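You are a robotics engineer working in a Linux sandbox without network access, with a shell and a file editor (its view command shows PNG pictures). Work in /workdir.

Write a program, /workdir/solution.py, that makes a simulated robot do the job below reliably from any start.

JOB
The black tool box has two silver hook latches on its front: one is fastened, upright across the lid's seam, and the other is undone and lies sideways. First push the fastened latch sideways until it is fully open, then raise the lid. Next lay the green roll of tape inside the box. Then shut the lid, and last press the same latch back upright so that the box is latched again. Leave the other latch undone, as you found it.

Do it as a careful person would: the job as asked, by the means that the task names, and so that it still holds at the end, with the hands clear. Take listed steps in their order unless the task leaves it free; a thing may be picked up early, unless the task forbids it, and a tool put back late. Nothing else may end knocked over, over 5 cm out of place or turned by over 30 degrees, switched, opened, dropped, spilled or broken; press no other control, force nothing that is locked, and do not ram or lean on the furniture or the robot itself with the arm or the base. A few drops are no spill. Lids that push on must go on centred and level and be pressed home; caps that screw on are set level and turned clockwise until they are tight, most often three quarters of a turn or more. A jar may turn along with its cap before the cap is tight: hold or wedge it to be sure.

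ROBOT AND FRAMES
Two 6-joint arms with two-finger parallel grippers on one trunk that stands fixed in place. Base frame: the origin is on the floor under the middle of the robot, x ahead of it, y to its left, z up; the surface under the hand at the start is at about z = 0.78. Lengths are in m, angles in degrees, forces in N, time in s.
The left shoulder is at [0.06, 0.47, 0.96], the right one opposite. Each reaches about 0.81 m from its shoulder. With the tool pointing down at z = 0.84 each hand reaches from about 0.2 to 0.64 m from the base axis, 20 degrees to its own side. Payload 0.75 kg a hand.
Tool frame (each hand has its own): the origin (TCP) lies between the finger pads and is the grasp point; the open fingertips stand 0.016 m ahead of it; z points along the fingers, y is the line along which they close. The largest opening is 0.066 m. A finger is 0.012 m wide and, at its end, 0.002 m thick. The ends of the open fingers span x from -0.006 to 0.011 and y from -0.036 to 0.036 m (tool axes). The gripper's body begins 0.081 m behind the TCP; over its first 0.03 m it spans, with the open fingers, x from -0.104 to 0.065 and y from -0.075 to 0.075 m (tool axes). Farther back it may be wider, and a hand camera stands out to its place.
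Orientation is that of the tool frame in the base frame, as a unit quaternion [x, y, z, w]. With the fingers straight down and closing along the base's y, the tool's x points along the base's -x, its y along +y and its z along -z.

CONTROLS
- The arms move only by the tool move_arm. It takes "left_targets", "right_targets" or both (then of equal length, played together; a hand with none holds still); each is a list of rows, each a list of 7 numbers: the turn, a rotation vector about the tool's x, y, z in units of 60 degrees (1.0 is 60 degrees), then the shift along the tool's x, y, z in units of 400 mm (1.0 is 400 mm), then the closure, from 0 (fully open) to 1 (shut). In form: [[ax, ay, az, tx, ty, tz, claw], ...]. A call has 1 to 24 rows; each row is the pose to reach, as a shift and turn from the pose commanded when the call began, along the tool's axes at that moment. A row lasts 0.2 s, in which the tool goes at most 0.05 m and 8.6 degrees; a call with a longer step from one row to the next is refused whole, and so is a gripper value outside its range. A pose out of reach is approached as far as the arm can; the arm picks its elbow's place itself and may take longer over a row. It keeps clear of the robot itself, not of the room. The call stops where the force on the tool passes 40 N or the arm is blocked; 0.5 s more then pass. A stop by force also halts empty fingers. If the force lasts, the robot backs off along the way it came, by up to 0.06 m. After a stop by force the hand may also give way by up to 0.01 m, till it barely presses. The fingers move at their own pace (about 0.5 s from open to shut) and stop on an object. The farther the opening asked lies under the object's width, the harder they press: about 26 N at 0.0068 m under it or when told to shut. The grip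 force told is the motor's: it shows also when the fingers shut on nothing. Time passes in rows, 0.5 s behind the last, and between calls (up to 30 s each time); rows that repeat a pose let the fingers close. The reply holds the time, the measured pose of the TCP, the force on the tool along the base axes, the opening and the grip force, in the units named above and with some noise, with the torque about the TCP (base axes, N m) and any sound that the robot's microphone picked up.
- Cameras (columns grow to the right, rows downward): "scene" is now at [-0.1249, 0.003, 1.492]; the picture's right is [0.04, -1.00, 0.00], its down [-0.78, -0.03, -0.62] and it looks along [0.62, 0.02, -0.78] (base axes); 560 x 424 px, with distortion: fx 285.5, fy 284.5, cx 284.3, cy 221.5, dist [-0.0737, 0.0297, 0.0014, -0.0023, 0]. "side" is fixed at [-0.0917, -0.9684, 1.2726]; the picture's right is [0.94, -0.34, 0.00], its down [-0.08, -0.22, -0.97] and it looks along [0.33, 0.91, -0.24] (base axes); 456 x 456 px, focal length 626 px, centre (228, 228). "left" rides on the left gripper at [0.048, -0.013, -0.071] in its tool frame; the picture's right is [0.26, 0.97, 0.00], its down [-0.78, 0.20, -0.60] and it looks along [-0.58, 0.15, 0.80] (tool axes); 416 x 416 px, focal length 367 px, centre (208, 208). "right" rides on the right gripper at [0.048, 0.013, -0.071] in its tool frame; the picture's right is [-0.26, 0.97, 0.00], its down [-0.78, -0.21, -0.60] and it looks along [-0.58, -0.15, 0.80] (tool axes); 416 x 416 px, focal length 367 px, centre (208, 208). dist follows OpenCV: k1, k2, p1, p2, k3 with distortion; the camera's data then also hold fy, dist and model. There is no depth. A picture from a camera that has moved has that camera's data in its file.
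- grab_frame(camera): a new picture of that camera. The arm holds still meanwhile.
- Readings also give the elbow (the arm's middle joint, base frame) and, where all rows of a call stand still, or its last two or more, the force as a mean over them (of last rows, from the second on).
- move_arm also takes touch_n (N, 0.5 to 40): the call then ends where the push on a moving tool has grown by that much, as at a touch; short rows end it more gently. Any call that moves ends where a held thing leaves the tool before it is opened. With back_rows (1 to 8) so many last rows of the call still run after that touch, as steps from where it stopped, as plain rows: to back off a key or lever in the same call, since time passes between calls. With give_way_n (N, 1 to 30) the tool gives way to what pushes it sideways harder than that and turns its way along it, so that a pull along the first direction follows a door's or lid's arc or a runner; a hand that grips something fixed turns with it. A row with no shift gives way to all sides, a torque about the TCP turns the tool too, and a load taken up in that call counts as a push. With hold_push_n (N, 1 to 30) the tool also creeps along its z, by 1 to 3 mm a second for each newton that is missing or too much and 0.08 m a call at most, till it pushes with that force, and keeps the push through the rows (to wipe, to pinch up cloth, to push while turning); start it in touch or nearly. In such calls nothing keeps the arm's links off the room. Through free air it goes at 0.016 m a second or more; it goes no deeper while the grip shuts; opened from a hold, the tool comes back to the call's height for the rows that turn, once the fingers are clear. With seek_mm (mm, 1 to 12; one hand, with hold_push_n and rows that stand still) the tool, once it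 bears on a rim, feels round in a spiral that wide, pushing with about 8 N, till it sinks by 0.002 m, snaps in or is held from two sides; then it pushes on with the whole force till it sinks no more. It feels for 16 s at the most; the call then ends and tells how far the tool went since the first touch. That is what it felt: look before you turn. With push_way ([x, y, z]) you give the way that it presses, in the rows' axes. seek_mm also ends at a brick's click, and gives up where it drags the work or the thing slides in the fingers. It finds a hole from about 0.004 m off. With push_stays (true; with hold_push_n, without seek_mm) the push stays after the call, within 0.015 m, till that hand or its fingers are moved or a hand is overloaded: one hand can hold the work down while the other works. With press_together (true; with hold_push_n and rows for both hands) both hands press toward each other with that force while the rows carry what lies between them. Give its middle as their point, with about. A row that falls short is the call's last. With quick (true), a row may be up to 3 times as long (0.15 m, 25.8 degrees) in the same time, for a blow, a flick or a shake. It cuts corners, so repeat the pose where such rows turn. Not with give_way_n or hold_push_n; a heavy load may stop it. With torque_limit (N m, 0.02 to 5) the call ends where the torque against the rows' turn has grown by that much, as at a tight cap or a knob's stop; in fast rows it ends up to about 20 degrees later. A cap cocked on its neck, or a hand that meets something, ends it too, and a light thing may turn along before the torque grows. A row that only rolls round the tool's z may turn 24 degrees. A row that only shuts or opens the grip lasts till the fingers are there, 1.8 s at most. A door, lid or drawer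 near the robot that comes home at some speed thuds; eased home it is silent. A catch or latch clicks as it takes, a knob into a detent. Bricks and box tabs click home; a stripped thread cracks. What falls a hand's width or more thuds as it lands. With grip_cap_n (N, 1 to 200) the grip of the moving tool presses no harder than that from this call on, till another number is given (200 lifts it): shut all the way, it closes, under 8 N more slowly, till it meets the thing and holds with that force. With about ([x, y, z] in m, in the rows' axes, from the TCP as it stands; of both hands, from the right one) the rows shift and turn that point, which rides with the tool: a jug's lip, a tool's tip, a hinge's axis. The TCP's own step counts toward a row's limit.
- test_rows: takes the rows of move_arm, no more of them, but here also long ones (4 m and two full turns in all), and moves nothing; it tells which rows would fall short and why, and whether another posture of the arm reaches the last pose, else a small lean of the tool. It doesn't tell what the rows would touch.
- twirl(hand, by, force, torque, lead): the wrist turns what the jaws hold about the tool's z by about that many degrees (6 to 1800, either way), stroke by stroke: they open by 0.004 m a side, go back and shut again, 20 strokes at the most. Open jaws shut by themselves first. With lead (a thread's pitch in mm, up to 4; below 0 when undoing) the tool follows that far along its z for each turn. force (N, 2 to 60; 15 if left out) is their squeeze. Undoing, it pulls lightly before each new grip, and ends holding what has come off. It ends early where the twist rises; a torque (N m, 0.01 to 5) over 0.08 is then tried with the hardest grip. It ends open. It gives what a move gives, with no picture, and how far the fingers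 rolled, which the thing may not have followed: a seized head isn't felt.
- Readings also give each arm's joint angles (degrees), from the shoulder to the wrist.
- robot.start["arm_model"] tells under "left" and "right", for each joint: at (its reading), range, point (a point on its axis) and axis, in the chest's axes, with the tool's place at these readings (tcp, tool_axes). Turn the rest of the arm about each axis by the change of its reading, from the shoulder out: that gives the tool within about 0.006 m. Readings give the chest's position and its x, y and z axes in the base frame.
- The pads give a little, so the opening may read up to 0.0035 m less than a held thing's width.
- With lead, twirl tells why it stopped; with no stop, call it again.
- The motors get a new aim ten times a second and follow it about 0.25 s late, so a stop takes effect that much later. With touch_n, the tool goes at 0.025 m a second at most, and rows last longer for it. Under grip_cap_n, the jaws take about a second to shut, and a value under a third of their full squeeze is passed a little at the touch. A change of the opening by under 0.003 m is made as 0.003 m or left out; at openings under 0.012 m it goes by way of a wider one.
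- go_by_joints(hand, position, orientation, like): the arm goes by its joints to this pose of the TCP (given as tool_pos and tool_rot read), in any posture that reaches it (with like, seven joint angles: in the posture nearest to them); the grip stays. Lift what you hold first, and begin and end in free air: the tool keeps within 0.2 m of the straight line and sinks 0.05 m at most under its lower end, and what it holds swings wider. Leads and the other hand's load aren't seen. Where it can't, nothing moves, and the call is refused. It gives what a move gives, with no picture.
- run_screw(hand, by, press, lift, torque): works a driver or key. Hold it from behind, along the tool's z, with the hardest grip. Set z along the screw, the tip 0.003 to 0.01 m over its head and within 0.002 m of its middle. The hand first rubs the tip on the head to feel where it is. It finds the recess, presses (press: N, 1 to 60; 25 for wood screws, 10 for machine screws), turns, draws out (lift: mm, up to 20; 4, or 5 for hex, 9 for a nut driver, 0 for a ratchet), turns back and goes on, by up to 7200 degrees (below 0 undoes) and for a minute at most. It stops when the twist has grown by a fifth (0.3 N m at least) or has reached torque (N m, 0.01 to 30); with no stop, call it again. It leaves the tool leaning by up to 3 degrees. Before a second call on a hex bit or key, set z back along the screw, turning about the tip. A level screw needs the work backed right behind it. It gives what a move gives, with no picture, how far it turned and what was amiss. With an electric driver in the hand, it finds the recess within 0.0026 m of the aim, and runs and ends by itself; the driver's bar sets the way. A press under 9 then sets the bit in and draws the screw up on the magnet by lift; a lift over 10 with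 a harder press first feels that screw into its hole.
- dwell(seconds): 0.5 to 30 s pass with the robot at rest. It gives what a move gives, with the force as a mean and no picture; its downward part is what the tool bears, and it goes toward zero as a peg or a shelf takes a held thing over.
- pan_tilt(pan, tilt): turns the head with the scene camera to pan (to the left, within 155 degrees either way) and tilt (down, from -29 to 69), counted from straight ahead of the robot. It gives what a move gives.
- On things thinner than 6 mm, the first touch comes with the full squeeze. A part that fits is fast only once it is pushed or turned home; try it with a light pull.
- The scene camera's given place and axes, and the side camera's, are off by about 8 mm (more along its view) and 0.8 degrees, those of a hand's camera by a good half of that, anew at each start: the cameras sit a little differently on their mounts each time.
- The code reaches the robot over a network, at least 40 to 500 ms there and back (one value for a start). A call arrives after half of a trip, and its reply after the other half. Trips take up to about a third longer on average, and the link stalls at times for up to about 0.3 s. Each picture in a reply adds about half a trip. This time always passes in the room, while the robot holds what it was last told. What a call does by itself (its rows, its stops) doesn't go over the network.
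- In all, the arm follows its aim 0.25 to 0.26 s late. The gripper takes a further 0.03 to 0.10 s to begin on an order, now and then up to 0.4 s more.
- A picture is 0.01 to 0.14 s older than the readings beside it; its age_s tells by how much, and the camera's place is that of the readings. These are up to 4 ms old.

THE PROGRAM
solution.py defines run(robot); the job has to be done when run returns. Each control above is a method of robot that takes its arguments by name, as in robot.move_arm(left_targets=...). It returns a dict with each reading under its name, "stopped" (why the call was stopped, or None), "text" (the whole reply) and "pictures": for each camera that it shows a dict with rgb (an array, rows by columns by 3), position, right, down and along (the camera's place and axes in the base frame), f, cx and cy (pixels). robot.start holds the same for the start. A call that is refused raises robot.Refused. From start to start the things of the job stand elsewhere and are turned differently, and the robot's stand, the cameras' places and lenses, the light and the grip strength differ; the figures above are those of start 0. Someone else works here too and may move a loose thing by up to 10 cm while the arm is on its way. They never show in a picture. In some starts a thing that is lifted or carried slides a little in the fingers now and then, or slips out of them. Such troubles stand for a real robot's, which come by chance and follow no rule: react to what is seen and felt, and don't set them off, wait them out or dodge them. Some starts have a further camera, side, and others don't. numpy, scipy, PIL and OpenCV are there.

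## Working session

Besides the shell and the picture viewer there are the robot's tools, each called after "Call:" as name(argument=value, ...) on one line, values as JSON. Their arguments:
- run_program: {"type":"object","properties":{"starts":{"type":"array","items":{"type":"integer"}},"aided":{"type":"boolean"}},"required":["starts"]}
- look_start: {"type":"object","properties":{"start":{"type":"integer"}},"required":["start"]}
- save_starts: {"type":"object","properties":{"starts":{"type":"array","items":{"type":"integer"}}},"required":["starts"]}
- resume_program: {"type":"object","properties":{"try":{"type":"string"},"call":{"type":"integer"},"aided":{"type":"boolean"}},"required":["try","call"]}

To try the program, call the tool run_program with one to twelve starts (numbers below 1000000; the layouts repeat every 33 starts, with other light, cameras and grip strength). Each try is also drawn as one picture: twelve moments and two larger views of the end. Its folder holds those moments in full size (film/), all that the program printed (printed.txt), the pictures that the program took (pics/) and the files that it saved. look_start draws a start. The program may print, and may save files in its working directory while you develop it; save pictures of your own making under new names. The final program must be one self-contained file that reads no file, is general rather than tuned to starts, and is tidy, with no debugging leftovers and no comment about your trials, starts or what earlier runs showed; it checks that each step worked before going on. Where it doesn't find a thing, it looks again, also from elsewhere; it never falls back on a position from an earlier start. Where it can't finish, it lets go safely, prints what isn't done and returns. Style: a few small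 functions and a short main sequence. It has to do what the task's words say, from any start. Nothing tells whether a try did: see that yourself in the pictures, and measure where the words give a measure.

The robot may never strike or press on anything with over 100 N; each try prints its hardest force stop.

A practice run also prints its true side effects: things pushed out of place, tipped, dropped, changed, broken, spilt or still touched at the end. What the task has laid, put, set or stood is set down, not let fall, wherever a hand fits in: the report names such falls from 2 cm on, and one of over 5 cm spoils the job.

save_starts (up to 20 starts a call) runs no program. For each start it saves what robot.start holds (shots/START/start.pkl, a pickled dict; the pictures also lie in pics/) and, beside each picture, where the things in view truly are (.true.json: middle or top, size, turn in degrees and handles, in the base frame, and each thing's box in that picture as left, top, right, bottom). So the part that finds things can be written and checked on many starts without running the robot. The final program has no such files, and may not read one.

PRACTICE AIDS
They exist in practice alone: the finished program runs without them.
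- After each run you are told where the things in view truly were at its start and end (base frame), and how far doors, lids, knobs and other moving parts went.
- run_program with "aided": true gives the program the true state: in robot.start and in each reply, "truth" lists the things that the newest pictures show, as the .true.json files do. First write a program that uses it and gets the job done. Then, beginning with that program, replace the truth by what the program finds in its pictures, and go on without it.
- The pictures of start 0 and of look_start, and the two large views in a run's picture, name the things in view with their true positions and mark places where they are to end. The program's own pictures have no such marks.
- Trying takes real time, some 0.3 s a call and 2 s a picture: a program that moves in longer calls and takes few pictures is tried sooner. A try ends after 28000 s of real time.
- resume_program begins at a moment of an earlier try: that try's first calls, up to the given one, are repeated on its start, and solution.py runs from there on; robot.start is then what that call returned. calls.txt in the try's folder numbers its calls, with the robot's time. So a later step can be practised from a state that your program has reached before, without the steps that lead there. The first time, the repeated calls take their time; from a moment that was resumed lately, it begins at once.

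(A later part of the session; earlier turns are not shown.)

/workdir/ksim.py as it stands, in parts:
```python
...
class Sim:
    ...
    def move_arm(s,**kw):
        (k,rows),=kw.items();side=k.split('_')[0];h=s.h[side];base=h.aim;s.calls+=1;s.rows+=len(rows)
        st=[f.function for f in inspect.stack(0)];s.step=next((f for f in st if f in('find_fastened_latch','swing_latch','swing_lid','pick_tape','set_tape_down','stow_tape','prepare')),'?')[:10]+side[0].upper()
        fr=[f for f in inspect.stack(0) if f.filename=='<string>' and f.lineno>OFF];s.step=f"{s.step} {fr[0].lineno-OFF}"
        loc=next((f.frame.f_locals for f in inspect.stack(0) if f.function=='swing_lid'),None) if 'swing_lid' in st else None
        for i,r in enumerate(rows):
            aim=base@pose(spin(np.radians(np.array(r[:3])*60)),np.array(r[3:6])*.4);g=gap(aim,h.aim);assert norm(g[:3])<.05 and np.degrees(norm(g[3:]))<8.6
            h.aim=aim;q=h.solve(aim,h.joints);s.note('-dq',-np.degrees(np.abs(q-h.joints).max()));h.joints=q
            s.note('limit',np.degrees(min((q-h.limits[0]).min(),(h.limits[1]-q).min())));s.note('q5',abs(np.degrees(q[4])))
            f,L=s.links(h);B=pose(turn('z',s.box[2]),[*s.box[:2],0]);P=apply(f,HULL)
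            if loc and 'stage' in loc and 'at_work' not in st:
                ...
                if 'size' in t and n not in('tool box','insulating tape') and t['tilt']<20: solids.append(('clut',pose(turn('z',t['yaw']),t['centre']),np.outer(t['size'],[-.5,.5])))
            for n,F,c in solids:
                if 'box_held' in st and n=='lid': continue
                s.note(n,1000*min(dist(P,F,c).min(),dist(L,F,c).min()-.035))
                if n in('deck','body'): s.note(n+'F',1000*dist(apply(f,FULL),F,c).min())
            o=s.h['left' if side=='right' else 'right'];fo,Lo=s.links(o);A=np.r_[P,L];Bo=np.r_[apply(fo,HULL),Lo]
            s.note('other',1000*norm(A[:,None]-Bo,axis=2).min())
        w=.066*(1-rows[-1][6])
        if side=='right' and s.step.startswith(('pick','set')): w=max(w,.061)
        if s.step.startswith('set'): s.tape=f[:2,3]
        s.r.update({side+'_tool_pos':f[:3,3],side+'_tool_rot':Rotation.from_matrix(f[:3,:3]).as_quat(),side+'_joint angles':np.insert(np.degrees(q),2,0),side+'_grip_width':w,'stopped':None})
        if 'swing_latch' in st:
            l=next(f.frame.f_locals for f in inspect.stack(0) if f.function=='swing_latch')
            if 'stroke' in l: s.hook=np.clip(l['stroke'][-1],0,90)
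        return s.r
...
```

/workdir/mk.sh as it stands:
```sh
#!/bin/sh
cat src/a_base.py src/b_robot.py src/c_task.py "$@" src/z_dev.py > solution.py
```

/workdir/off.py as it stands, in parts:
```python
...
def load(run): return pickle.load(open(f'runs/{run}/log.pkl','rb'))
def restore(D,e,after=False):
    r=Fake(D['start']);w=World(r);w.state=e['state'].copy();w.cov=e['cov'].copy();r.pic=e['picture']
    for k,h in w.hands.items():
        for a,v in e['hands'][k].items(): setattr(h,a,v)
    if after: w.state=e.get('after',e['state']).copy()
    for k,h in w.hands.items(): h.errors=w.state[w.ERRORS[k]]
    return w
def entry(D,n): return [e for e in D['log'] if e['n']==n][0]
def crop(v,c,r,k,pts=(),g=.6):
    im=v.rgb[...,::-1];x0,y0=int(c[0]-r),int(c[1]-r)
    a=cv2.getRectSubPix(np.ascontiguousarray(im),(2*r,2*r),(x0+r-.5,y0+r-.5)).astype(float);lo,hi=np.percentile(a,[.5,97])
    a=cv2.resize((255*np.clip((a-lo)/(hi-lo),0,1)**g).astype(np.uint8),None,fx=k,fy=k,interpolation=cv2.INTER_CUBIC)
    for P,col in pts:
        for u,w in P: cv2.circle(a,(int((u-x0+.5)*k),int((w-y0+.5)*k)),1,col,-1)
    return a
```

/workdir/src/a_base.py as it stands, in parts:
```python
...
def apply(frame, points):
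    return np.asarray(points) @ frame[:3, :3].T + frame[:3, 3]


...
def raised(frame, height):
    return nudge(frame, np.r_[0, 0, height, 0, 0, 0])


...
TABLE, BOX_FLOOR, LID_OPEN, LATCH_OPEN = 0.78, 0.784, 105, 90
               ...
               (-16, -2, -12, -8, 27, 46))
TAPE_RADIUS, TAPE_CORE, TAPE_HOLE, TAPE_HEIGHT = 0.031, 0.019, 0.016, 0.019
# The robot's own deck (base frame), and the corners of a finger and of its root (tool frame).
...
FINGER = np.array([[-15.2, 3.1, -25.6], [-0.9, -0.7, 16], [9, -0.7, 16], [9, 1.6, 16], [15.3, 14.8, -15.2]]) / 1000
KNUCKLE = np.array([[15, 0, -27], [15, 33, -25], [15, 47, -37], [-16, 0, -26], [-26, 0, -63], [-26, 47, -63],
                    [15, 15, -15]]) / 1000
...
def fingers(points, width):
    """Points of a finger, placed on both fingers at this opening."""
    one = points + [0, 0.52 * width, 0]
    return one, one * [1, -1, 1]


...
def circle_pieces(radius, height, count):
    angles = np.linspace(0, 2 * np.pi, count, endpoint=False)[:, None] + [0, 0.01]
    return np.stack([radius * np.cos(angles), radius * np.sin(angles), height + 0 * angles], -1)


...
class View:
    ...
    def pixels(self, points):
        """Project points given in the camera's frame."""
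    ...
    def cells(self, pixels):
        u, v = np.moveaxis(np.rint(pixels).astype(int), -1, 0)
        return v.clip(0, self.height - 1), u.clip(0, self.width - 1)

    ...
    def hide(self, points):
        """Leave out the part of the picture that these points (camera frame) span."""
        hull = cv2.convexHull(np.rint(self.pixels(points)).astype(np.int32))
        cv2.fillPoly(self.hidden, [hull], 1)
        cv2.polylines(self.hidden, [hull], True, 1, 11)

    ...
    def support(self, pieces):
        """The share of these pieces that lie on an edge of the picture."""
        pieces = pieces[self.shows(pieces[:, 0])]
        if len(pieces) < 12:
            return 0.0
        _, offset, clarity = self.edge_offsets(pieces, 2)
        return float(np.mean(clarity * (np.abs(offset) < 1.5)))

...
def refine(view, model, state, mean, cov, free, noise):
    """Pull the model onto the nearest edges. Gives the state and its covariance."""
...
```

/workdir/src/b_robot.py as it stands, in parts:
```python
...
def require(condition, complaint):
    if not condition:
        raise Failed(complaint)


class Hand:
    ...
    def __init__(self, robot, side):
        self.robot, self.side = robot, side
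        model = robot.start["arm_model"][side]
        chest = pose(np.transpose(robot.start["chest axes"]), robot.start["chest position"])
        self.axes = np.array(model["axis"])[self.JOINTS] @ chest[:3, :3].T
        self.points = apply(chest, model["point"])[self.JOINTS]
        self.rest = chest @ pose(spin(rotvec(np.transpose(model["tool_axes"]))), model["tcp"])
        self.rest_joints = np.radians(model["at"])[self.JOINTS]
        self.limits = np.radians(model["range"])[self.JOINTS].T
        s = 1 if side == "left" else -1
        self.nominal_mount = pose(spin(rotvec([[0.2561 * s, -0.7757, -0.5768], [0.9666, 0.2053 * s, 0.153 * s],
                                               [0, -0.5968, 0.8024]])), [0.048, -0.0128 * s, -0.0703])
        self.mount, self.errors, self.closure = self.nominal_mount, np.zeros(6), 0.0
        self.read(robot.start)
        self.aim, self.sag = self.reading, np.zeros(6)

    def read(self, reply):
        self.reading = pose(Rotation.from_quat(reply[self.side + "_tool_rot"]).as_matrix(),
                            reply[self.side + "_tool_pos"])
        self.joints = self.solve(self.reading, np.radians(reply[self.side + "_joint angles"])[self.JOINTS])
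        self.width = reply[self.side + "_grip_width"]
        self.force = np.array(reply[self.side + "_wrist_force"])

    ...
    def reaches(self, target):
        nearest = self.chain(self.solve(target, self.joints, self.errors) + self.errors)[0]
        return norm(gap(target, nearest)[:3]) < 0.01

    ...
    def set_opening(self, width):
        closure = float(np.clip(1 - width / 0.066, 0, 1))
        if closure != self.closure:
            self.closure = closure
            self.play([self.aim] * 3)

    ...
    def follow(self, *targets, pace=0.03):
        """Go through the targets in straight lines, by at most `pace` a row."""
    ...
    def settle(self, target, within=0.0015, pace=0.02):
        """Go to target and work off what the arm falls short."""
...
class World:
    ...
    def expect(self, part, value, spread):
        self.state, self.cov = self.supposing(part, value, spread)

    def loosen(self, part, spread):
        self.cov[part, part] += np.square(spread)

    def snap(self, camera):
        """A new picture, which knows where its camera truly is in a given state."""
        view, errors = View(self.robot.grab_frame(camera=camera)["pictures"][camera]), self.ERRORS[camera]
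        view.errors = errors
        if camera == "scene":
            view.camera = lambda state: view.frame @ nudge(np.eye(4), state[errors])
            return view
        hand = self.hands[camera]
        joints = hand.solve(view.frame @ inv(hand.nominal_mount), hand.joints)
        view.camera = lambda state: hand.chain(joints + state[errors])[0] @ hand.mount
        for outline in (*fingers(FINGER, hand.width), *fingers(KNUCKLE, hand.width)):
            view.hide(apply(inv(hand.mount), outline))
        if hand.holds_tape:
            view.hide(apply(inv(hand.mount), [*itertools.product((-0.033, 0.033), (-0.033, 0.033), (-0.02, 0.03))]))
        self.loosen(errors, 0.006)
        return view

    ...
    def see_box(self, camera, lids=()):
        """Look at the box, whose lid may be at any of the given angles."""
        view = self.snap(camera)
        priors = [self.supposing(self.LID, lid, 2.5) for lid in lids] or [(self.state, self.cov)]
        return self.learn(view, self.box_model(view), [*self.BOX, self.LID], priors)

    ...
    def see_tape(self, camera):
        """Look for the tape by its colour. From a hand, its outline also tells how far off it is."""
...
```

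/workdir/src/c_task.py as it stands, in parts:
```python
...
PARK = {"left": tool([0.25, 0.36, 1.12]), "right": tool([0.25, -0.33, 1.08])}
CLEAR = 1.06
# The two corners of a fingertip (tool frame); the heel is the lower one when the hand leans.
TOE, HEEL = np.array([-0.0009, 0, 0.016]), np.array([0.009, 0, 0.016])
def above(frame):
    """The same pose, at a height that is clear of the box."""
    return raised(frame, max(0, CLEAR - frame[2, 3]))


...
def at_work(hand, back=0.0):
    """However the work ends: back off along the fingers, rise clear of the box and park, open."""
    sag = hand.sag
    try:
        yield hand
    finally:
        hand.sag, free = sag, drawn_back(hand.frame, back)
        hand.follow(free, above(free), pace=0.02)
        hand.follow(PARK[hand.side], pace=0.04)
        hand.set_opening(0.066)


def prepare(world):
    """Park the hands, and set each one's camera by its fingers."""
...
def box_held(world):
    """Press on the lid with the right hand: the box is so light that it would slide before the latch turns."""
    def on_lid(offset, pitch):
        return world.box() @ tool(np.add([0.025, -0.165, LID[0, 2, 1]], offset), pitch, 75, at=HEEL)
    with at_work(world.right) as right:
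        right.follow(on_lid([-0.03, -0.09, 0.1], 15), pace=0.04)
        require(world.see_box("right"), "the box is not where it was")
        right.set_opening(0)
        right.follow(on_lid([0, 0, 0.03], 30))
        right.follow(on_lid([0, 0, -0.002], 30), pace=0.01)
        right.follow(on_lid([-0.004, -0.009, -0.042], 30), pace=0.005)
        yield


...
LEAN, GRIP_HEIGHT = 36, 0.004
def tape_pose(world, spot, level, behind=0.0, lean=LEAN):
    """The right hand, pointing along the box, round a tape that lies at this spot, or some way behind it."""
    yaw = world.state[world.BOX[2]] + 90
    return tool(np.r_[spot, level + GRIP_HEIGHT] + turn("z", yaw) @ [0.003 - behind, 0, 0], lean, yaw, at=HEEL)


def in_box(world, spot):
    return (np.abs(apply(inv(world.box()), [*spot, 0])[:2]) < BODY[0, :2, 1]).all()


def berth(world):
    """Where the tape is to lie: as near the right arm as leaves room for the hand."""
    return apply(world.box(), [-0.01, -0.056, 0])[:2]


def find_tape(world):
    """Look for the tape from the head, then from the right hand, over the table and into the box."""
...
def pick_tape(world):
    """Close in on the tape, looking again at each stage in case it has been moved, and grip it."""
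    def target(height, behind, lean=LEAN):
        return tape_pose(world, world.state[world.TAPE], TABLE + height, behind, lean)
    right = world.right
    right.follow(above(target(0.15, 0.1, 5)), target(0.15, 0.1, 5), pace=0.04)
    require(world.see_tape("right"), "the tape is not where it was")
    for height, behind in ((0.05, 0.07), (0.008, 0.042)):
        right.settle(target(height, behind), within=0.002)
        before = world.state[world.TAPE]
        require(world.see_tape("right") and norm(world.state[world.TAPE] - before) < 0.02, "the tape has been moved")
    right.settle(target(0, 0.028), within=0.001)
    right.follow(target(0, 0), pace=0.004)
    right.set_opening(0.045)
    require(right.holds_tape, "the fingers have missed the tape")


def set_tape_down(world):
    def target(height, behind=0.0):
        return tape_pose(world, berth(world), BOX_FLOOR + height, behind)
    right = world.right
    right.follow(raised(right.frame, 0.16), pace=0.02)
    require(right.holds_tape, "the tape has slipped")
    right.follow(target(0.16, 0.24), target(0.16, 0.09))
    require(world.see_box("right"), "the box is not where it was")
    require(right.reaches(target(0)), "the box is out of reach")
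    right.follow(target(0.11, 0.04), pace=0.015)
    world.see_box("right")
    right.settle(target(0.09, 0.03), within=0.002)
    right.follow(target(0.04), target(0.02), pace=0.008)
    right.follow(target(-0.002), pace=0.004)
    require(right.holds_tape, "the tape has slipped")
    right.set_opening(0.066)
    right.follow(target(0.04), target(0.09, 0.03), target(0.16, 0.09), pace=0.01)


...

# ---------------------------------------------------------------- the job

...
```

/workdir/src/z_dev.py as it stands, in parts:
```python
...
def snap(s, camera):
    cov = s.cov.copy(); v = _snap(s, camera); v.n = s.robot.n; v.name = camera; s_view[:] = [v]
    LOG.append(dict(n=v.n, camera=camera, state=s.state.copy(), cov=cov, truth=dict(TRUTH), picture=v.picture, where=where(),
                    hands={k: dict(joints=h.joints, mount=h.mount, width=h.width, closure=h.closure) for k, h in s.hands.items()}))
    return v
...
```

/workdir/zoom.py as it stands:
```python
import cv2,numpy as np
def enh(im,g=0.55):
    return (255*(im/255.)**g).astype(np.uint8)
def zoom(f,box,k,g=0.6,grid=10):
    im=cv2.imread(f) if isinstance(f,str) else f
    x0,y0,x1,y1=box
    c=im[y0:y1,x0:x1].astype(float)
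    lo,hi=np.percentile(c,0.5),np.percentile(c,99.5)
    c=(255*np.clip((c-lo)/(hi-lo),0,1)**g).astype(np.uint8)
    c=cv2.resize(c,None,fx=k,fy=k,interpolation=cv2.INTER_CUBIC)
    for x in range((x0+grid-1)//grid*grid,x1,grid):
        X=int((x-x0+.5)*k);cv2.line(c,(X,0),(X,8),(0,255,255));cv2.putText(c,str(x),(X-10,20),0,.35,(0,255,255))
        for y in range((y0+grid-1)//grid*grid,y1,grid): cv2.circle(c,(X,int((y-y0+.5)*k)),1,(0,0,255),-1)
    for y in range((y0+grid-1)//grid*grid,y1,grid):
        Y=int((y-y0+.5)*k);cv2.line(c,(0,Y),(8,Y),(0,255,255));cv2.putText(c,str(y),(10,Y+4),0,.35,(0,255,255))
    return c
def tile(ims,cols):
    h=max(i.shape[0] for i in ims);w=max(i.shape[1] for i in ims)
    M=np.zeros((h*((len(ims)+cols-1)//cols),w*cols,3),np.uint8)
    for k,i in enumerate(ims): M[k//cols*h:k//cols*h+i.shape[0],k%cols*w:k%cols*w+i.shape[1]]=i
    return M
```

View /workdir/v/a.png

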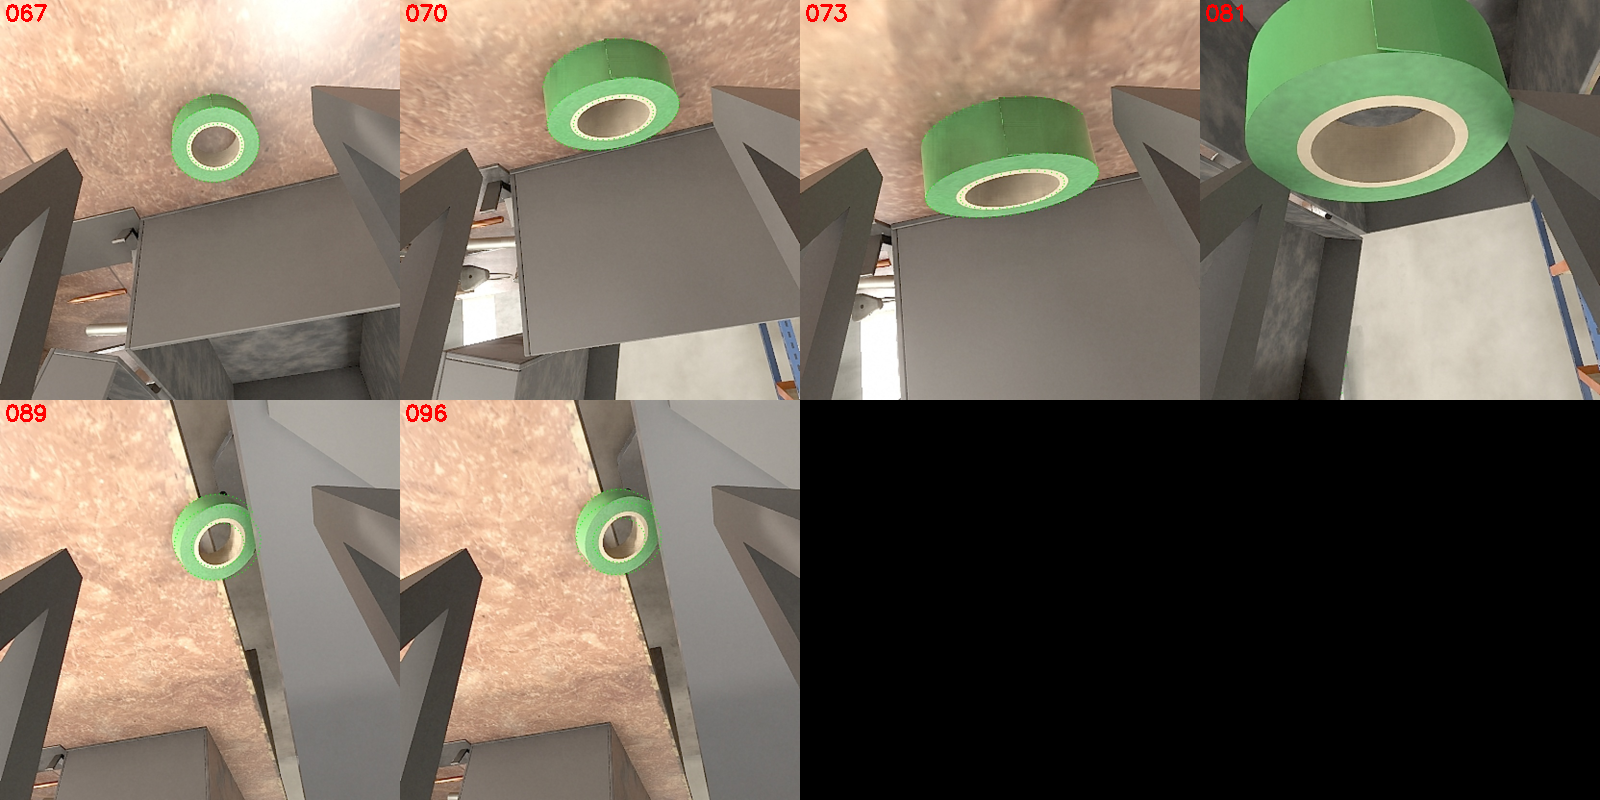

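```bash
cd /workdir && python3 - <<'E'
exec(open('/workdir/off.py').read())
D=load('012_start0');ims=[]
for n in (67,70,73):
    e=entry(D,n);w=restore(D,e,True);v=w.snap('right')
    def model(state,_):
        foot=circle_pieces(TAPE_RADIUS,0,60);toward=v.camera(state)[:2,3]-state[w.TAPE]-foot[:,0,:2]
        P=np.concatenate([circle_pieces(TAPE_RADIUS,TAPE_HEIGHT,60),foot[(toward*foot[:,0,:2]).sum(1)>0.0005]])
        return lambda s: v.pixels(apply(inv(v.camera(s)),P+[*s[w.TAPE],TABLE]))
    st,_=refine(v,model,w.state,w.state,w.cov,w.TAPE+v.errors,1.)
    print(n,v.support(model(st,0)(st)))
    rs=np.arange(0.013,0.034,0.0005);prof=[]
    for r in rs:
        px=v.pixels(apply(inv(v.camera(st)),circle_pieces(r,TABLE+TAPE_HEIGHT,90)[:,0]+[*st[w.TAPE],0]));prof.append(v.rgb[v.cells(px)][:,0].mean())
    print(' '.join('%.1f:%d'%(r*1000,p) for r,p in zip(rs,prof)))
    px=model(st,0)(st)[:,0];ims.append(crop(v,px.mean(0),100,3,[(px,(0,0,255))],1))
cv2.imwrite('v/a.png',tile(ims,3))
E
```

```text
67 0.9879518072289156
13.0:107 13.5:110 14.0:111 14.5:113 15.0:115 15.5:116 16.0:115 16.5:101 17.0:124 17.5:235 18.0:254 18.5:252 19.0:250 19.5:249 20.0:237 20.5:151 21.0:98 21.5:101 22.0:101 22.5:101 23.0:100 23.5:100 24.0:102 24.5:102 25.0:100 25.5:102 26.0:103 26.5:102 27.0:101 27.5:102 28.0:102 28.5:103 29.0:103 29.5:106 30.0:112 30.5:124 31.0:108 31.5:88 32.0:102 32.5:109 33.0:111 33.5:112 34.0:113
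70 1.0
13.0:114 13.5:116 14.0:117 14.5:118 15.0:119 15.5:118 16.0:116 16.5:108 17.0:132 17.5:245 18.0:254 18.5:252 19.0:250 19.5:248 20.0:231 20.5:139 21.0:88 21.5:91 22.0:90 22.5:89 23.0:89 23.5:89 24.0:90 24.5:90 25.0:88 25.5:90 26.0:90 26.5:89 27.0:88 27.5:89 28.0:89 28.5:90 29.0:92 29.5:95 30.0:100 30.5:103 31.0:79 31.5:68 32.0:78 32.5:85 33.0:89 33.5:89 34.0:90
73 1.0
13.0:110 13.5:110 14.0:110 14.5:110 15.0:110 15.5:108 16.0:105 16.5:108 17.0:142 17.5:243 18.0:252 18.5:248 19.0:246 19.5:239 20.0:218 20.5:130 21.0:86 21.5:85 22.0:84 22.5:84 23.0:83 23.5:84 24.0:84 24.5:83 25.0:83 25.5:84 26.0:85 26.5:83 27.0:83 27.5:84 28.0:84 28.5:86 29.0:90 29.5:92 30.0:94 30.5:95 31.0:74 31.5:55 32.0:63 32.5:70 33.0:72 33.5:73 34.0:75
```

View /workdir/v/a.png

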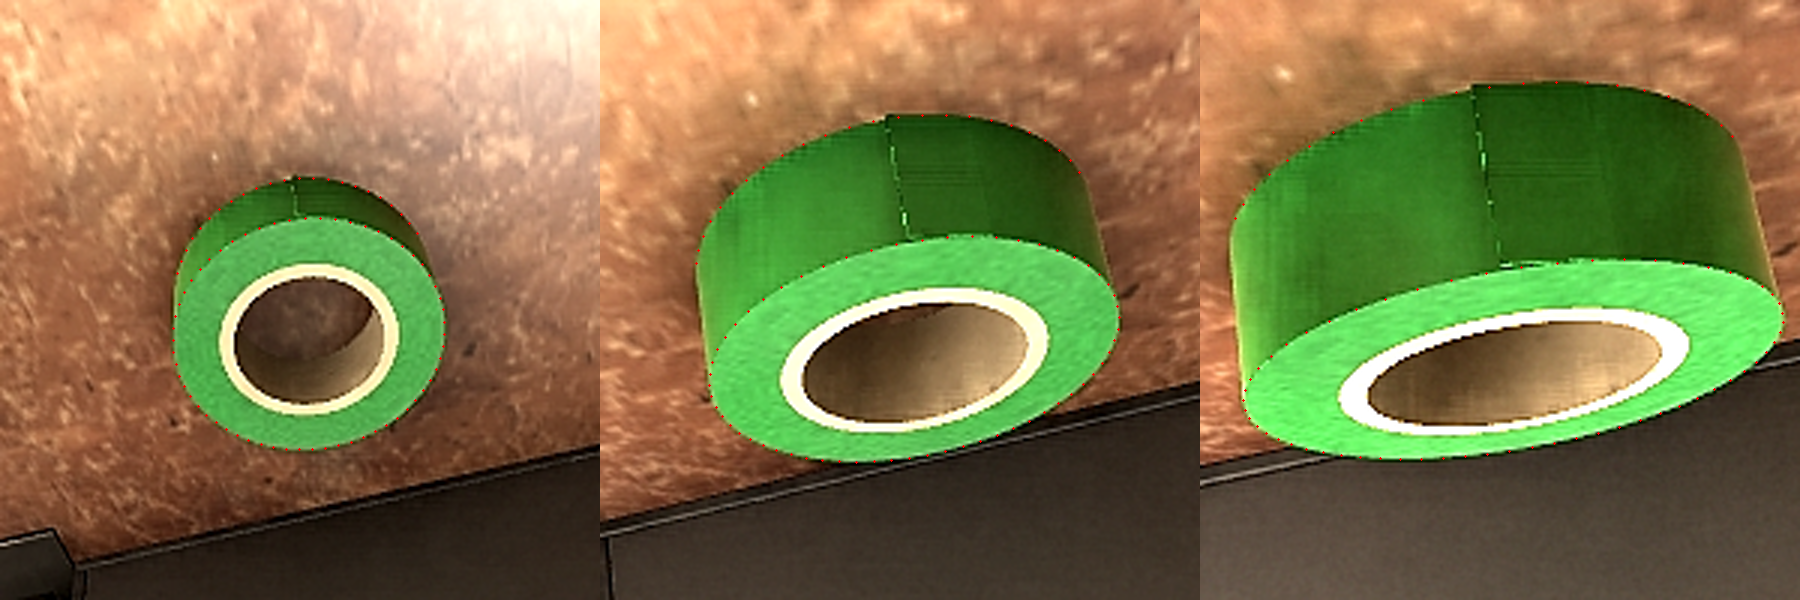

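```bash
cd /workdir && python3 - <<'E'
a=open('src/a_base.py').read()
a=a.replace("TAPE_RADIUS, TAPE_CORE, TAPE_HOLE, TAPE_HEIGHT = 0.031, 0.019, 0.016, 0.019","TAPE_RADIUS, TAPE_CORE, TAPE_HEIGHT = 0.031, 0.0203, 0.019")
open('src/a_base.py','w').write(a)
s=open('src/b_robot.py').read()
old=s[s.index("        for outline in (*fingers(FINGER"):s.index("        self.loosen(errors, 0.006)")]
s=s.replace(old,'''        for outline in (*fingers(FINGER, hand.width), *fingers(KNUCKLE, hand.width), *hand.load):
            view.hide(apply(inv(hand.mount), outline))
''')
s=s.replace("self.mount, self.errors, self.closure = self.nominal_mount, np.zeros(6), 0.0","self.mount, self.errors, self.closure, self.load = self.nominal_mount, np.zeros(6), 0.0, []")
s=s.replace("            self.closure = closure\n","            self.closure, self.load = closure, []\n")
open('src/b_robot.py','w').write(s)
s=open('src/c_task.py').read()
s=s.replace('''        hand.set_opening(0.066)


def prepare''','''        if not hand.holds_tape:
            hand.set_opening(0.066)


def prepare''')
s=s.replace('''        right.follow(on_lid([-0.004, -0.009, -0.042], 30), pace=0.005)
''','''        for _ in range(6):
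            if right.force[2] < HOLD_FORCE:
                right.follow(on_lid([-0.001, -0.002, -0.008], 30), pace=0.004)
        require(right.force[2] > HOLD_FORCE / 2, "the right hand does not bear on the lid")
''')
s=s.replace("CLEAR = 1.06\n","CLEAR, HOLD_FORCE = 1.06, 20\n")
old=s[s.index('def set_tape_down'):s.index('# ---------------------------------------------------------------- the job')]
new='''def lay_in_box(world):
    """Carry the tape over the box's right wall and set it down on the floor."""
    def target(height, behind=0.0, lean=LEAN):
        return tape_pose(world, berth(world), BOX_FLOOR + height, behind, lean)
    right = world.right
    right.follow(raised(right.frame, 0.17), pace=0.02)
    right.follow(target(0.2, 0.27, 10))
    world.loosen(world.BOX, [0.003, 0.003, 0.6])
    require(world.see_box("right"), "the box is not where it was")
    require(right.reaches(target(0)), "the box is out of reach")
    right.follow(target(0.15, 0.12), target(0.11, 0.04), pace=0.02)
    right.settle(target(0.09, 0.03), within=0.002)
    right.follow(target(0.04), target(0.02), pace=0.008)
    right.follow(target(-0.003), pace=0.004)
    require(right.holds_tape, "the tape has slipped")
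    right.set_opening(0.066)
    right.follow(target(0.04), target(0.09, 0.03), target(0.16, 0.09), pace=0.01)


def stow_tape(world):
    """Lay the tape in the box and see that it lies there. Failing that, put it back."""
    with at_work(world.right) as right:
        find_tape(world)
        if in_box(world, world.state[world.TAPE]):
            return
        pick_tape(world)
        grip = right.frame
        try:
            lay_in_box(world)
        finally:
            if right.holds_tape:
                right.follow(above(right.frame), above(grip), pace=0.02)
                right.follow(grip, pace=0.008)
                right.set_opening(0.066)
        world.expect(world.TAPE, berth(world), 0.01)
        right.follow(tape_pose(world, berth(world), TABLE + 0.2, 0.15, 5))
        require(world.see_tape("right") and in_box(world, world.state[world.TAPE]), "the tape is not in the box")


'''
s=s.replace(old,new)
s=s.replace('''    require(right.holds_tape, "the fingers have missed the tape")
''','''    require(right.holds_tape, "the fingers have missed the tape")
    outline = np.concatenate([circle_pieces(0.036, TABLE + height, 16)[:, 0] for height in (-0.002, 0.023)])
    right.load = [apply(inv(right.frame), outline + [*world.state[world.TAPE], 0])]
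''')
open('src/c_task.py','w').write(s)
z=open('src/z_dev.py').read().replace("closure=h.closure)","closure=h.closure, load=h.load)")
open('src/z_dev.py','w').write(z)
k=open('ksim.py').read().replace("'set_tape_down'","'lay_in_box'").replace("('pick','set')","('pick','lay')").replace("startswith('set')","startswith('lay')").replace("'stopped':None})","'stopped':None,side+'_wrist_force':[0,0,25]})")
open('ksim.py','w').write(k)
E
./mk.sh; python3 ksim.py 1 3 10 12 13 19 22 29 | cut -c1-120 | grep -E "dq|lay|stow|try|Stop"
cat > notes.sh <<'E'
#!/bin/sh
# notes.sh RUN [from-call] : compact notes
cut -c1-260 runs/$1/notes.txt | sed 's/lead \[[^]]*\]//; s/\[0\. 0\.\] //' | awk -v a=${2:-0} -v b=${3:-9999} '($1=="move"||$1=="look"||$1=="!!"){n=$2} n>=a&&n<=b'
E
chmod +x notes.sh
```

```text
                      -dq    limit       q5     body    bodyF      lid     deck    deckF     base     clut    other
 lay_in_boxR 212    -11@3    27@12     21@3    59@19    59@19    40@29    42@22    30@12    58@12    180@3   327@22
 lay_in_boxR 213    -12@3    46@10     46@3   184@29   188@29    36@29    189@3   189@12    96@12    286@1   301@13
 lay_in_boxR 217    -7@13    21@13    32@19     29@1     41@1     53@1    142@3    126@3   164@19    139@1   195@22
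 lay_in_boxR 218     -2@3    18@13    29@19     21@1     23@1     48@1    126@3    109@3   172@10    124@1   199@22
 lay_in_boxR 219    -4@13     2@13    23@19     15@1     15@1     41@1     77@3     65@3   168@10     66@1   205@22
 lay_in_boxR 220    -1@19     0@13    20@19     15@1     15@1     41@1     67@3     60@3   168@10     50@1   249@22
 lay_in_boxR 222      0@1     0@13    20@19     15@1     15@1     41@1     67@3     60@3   168@10     50@1   267@22
 lay_in_boxR 223    -5@13     1@13    21@19     15@1     15@1     41@1     70@3     61@3   168@10     56@1   200@22
  stow_tapeR 242   -22@13     9@13    48@19    108@1    124@1     71@1    194@3    191@3   172@10    203@1   188@13
   stow_tapeR 24   -15@10     9@10    77@19   162@13   177@13     81@1   219@13    250@3   169@10    258@1   184@13
   stow_tapeR 25   -33@13    27@10    87@13   223@10   234@22     93@3    301@3   305@13    169@1    323@1   210@22
```

Call:
run_program(starts=[0], aided=true)

```text
start 0: the program ran to its end; ended at 255 s after 154 calls; force stops 1, the hardest at 40 N; side effects: none; picture: runs/013_start0/film.png
truly, at the start (base frame, m): right tool box hook middle [0.279, 0.032, 0.905], turned to 0.0 degrees (shut 0.0, open 90.0); tool box lid middle [0.388, 0.15, 0.947], turned to -0.0 degrees (shut 0.0, open 105.0); insulating tape middle [0.409, -0.116, 0.789], turned -10.0 degrees; left tool box hook middle [0.279, 0.238, 0.875], turned to 90.0 degrees (shut 0.0, open 90.0); tool box middle [0.39, 0.15, 0.841], turned -90.0 degrees; spare heating element middle [0.578, 0.109, 0.793], turned 60.0 degrees; steel parts dish middle [0.57, 0.28, 0.801], turned -90.0 degrees; stick of solder middle [0.59, 0.17, 0.782], turned -84.0 degrees; soldering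 iron rest middle [0.569, -0.03, 0.8], turned -90.0 degrees
truly, at the end (base frame, m): right tool box hook middle [0.278, 0.03, 0.905], turned to 0.0 degrees (shut 0.0, open 90.0); tool box lid middle [0.388, 0.148, 0.947], turned to -0.0 degrees (shut 0.0, open 105.0); insulating tape middle [0.383, 0.091, 0.793], turned -11.0 degrees; left tool box hook middle [0.28, 0.236, 0.875], turned to 90.0 degrees (shut 0.0, open 90.0); tool box middle [0.39, 0.147, 0.841], turned -90.0 degrees
truly, parts that move: right tool box hook turns from 0 (shut) to 90 (open) degrees: 0 at the start, 0 to 90 on the way, 0 at the end; tool box lid turns from 0 (shut) to 105 (open) degrees: -0 at the start, -0 to 105 on the way, -0 at the end; left tool box hook turns from 0 (shut) to 90 (open) degrees: 90 at the start, 90 to 90 on the way, 90 at the end; amplifier treble knob turns from -135 (shut) to 135 (open) degrees: -0 at the start, -0 to -0 on the way, -0 at the end; amplifier bass knob turns from -135 (shut) to 135 (open) degrees: -0 at the start, -0 to -0 on the way, -0 at the end; amplifier volume knob turns from -135 (shut) to 135 (open) degrees: -0 at the start, -0 to -0 on the way, -0 at the end; test bulb switch turns from -11 (shut) to 11 (open) degrees: -11 at the start, -11 to -11 on the way, -11 at the end
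   !! 113 move_arm ['heard: thud']
   !! 115 move_arm ['stops so far: 1, the hardest at 40 N', 'stopped in row 14 (left hand): the force on the tool passed its limit at 40 N (the readings are from after the stop); the commanded pose is now the measured one']
   !! 116 move_arm ['stops so far: 1, the hardest at 40 N']
   !! 117 move_arm ['stops so far: 1, the hardest at 40 N']
   !! 118 move_arm ['stops so far: 1, the hardest at 40 N']
swing_lid, try 1: the left arm was stopped (stopped in row 14 (left hand): the force on the tool passed its limit at 40 N (the readings are from after the stop); the commanded pose is now the measured one)
   !! 119 pan_tilt ['stops so far: 1, the hardest at 40 N']
   !! 121 pan_tilt ['stops so far: 1, the hardest at 40 N']
   !! 123 move_arm ['stops so far: 1, the hardest at 40 N']
   !! 125 move_arm ['stops so far: 1, the hardest at 40 N']
   !! 126 move_arm ['stops so far: 1, the hardest at 40 N']
   !! 127 move_arm ['stops so far: 1, the hardest at 40 N']
   !! 128 move_arm ['stops so far: 1, the hardest at 40 N']
   !! 129 move_arm ['stops so far: 1, the hardest at 40 N']
   !! 130 move_arm ['stops so far: 1, the hardest at 40 N']
   !! 131 move_arm ['stops so far: 1, the hardest at 40 N']
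   !! 132 move_arm ['stops so far: 1, the hardest at 40 N']
   !! 133 move_arm ['stops so far: 1, the hardest at 40 N']
   !! 135 move_arm ['stops so far: 1, the hardest at 40 N']
   !! 136 move_arm ['stops so far: 1, the hardest at 40 N']
   !! 138 move_arm ['stops so far: 1, the hardest at 40 N']
   !! 139 move_arm ['stops so far: 1, the hardest at 40 N']
   !! 141 move_arm ['stops so far: 1, the hardest at 40 N']
   !! 143 move_arm ['stops so far: 1, the hardest at 40 N']
   !! 145 move_arm ['stops so far: 1, the hardest at 40 N']
   !! 147 move_arm ['stops so far: 1, the hardest at 40 N']
   !! 148 move_arm ['stops so far: 1, the hardest at 40 N']
   !! 150 move_arm ['stops so far: 1, the hardest at 40 N']
   !! 151 move_arm ['stops so far: 1, the hardest at 40 N']
   !! 152 move_arm ['stops so far: 1, the hardest at 40 N']
   !! 153 move_arm ['stops so far: 1, the hardest at 40 N']
   !! 154 move_arm ['stops so far: 1, the hardest at 40 N']
Done: the tape is in the box, and the box is shut and latched.
calls 154 time 255.3 low matches [(114, 0.56)]
```

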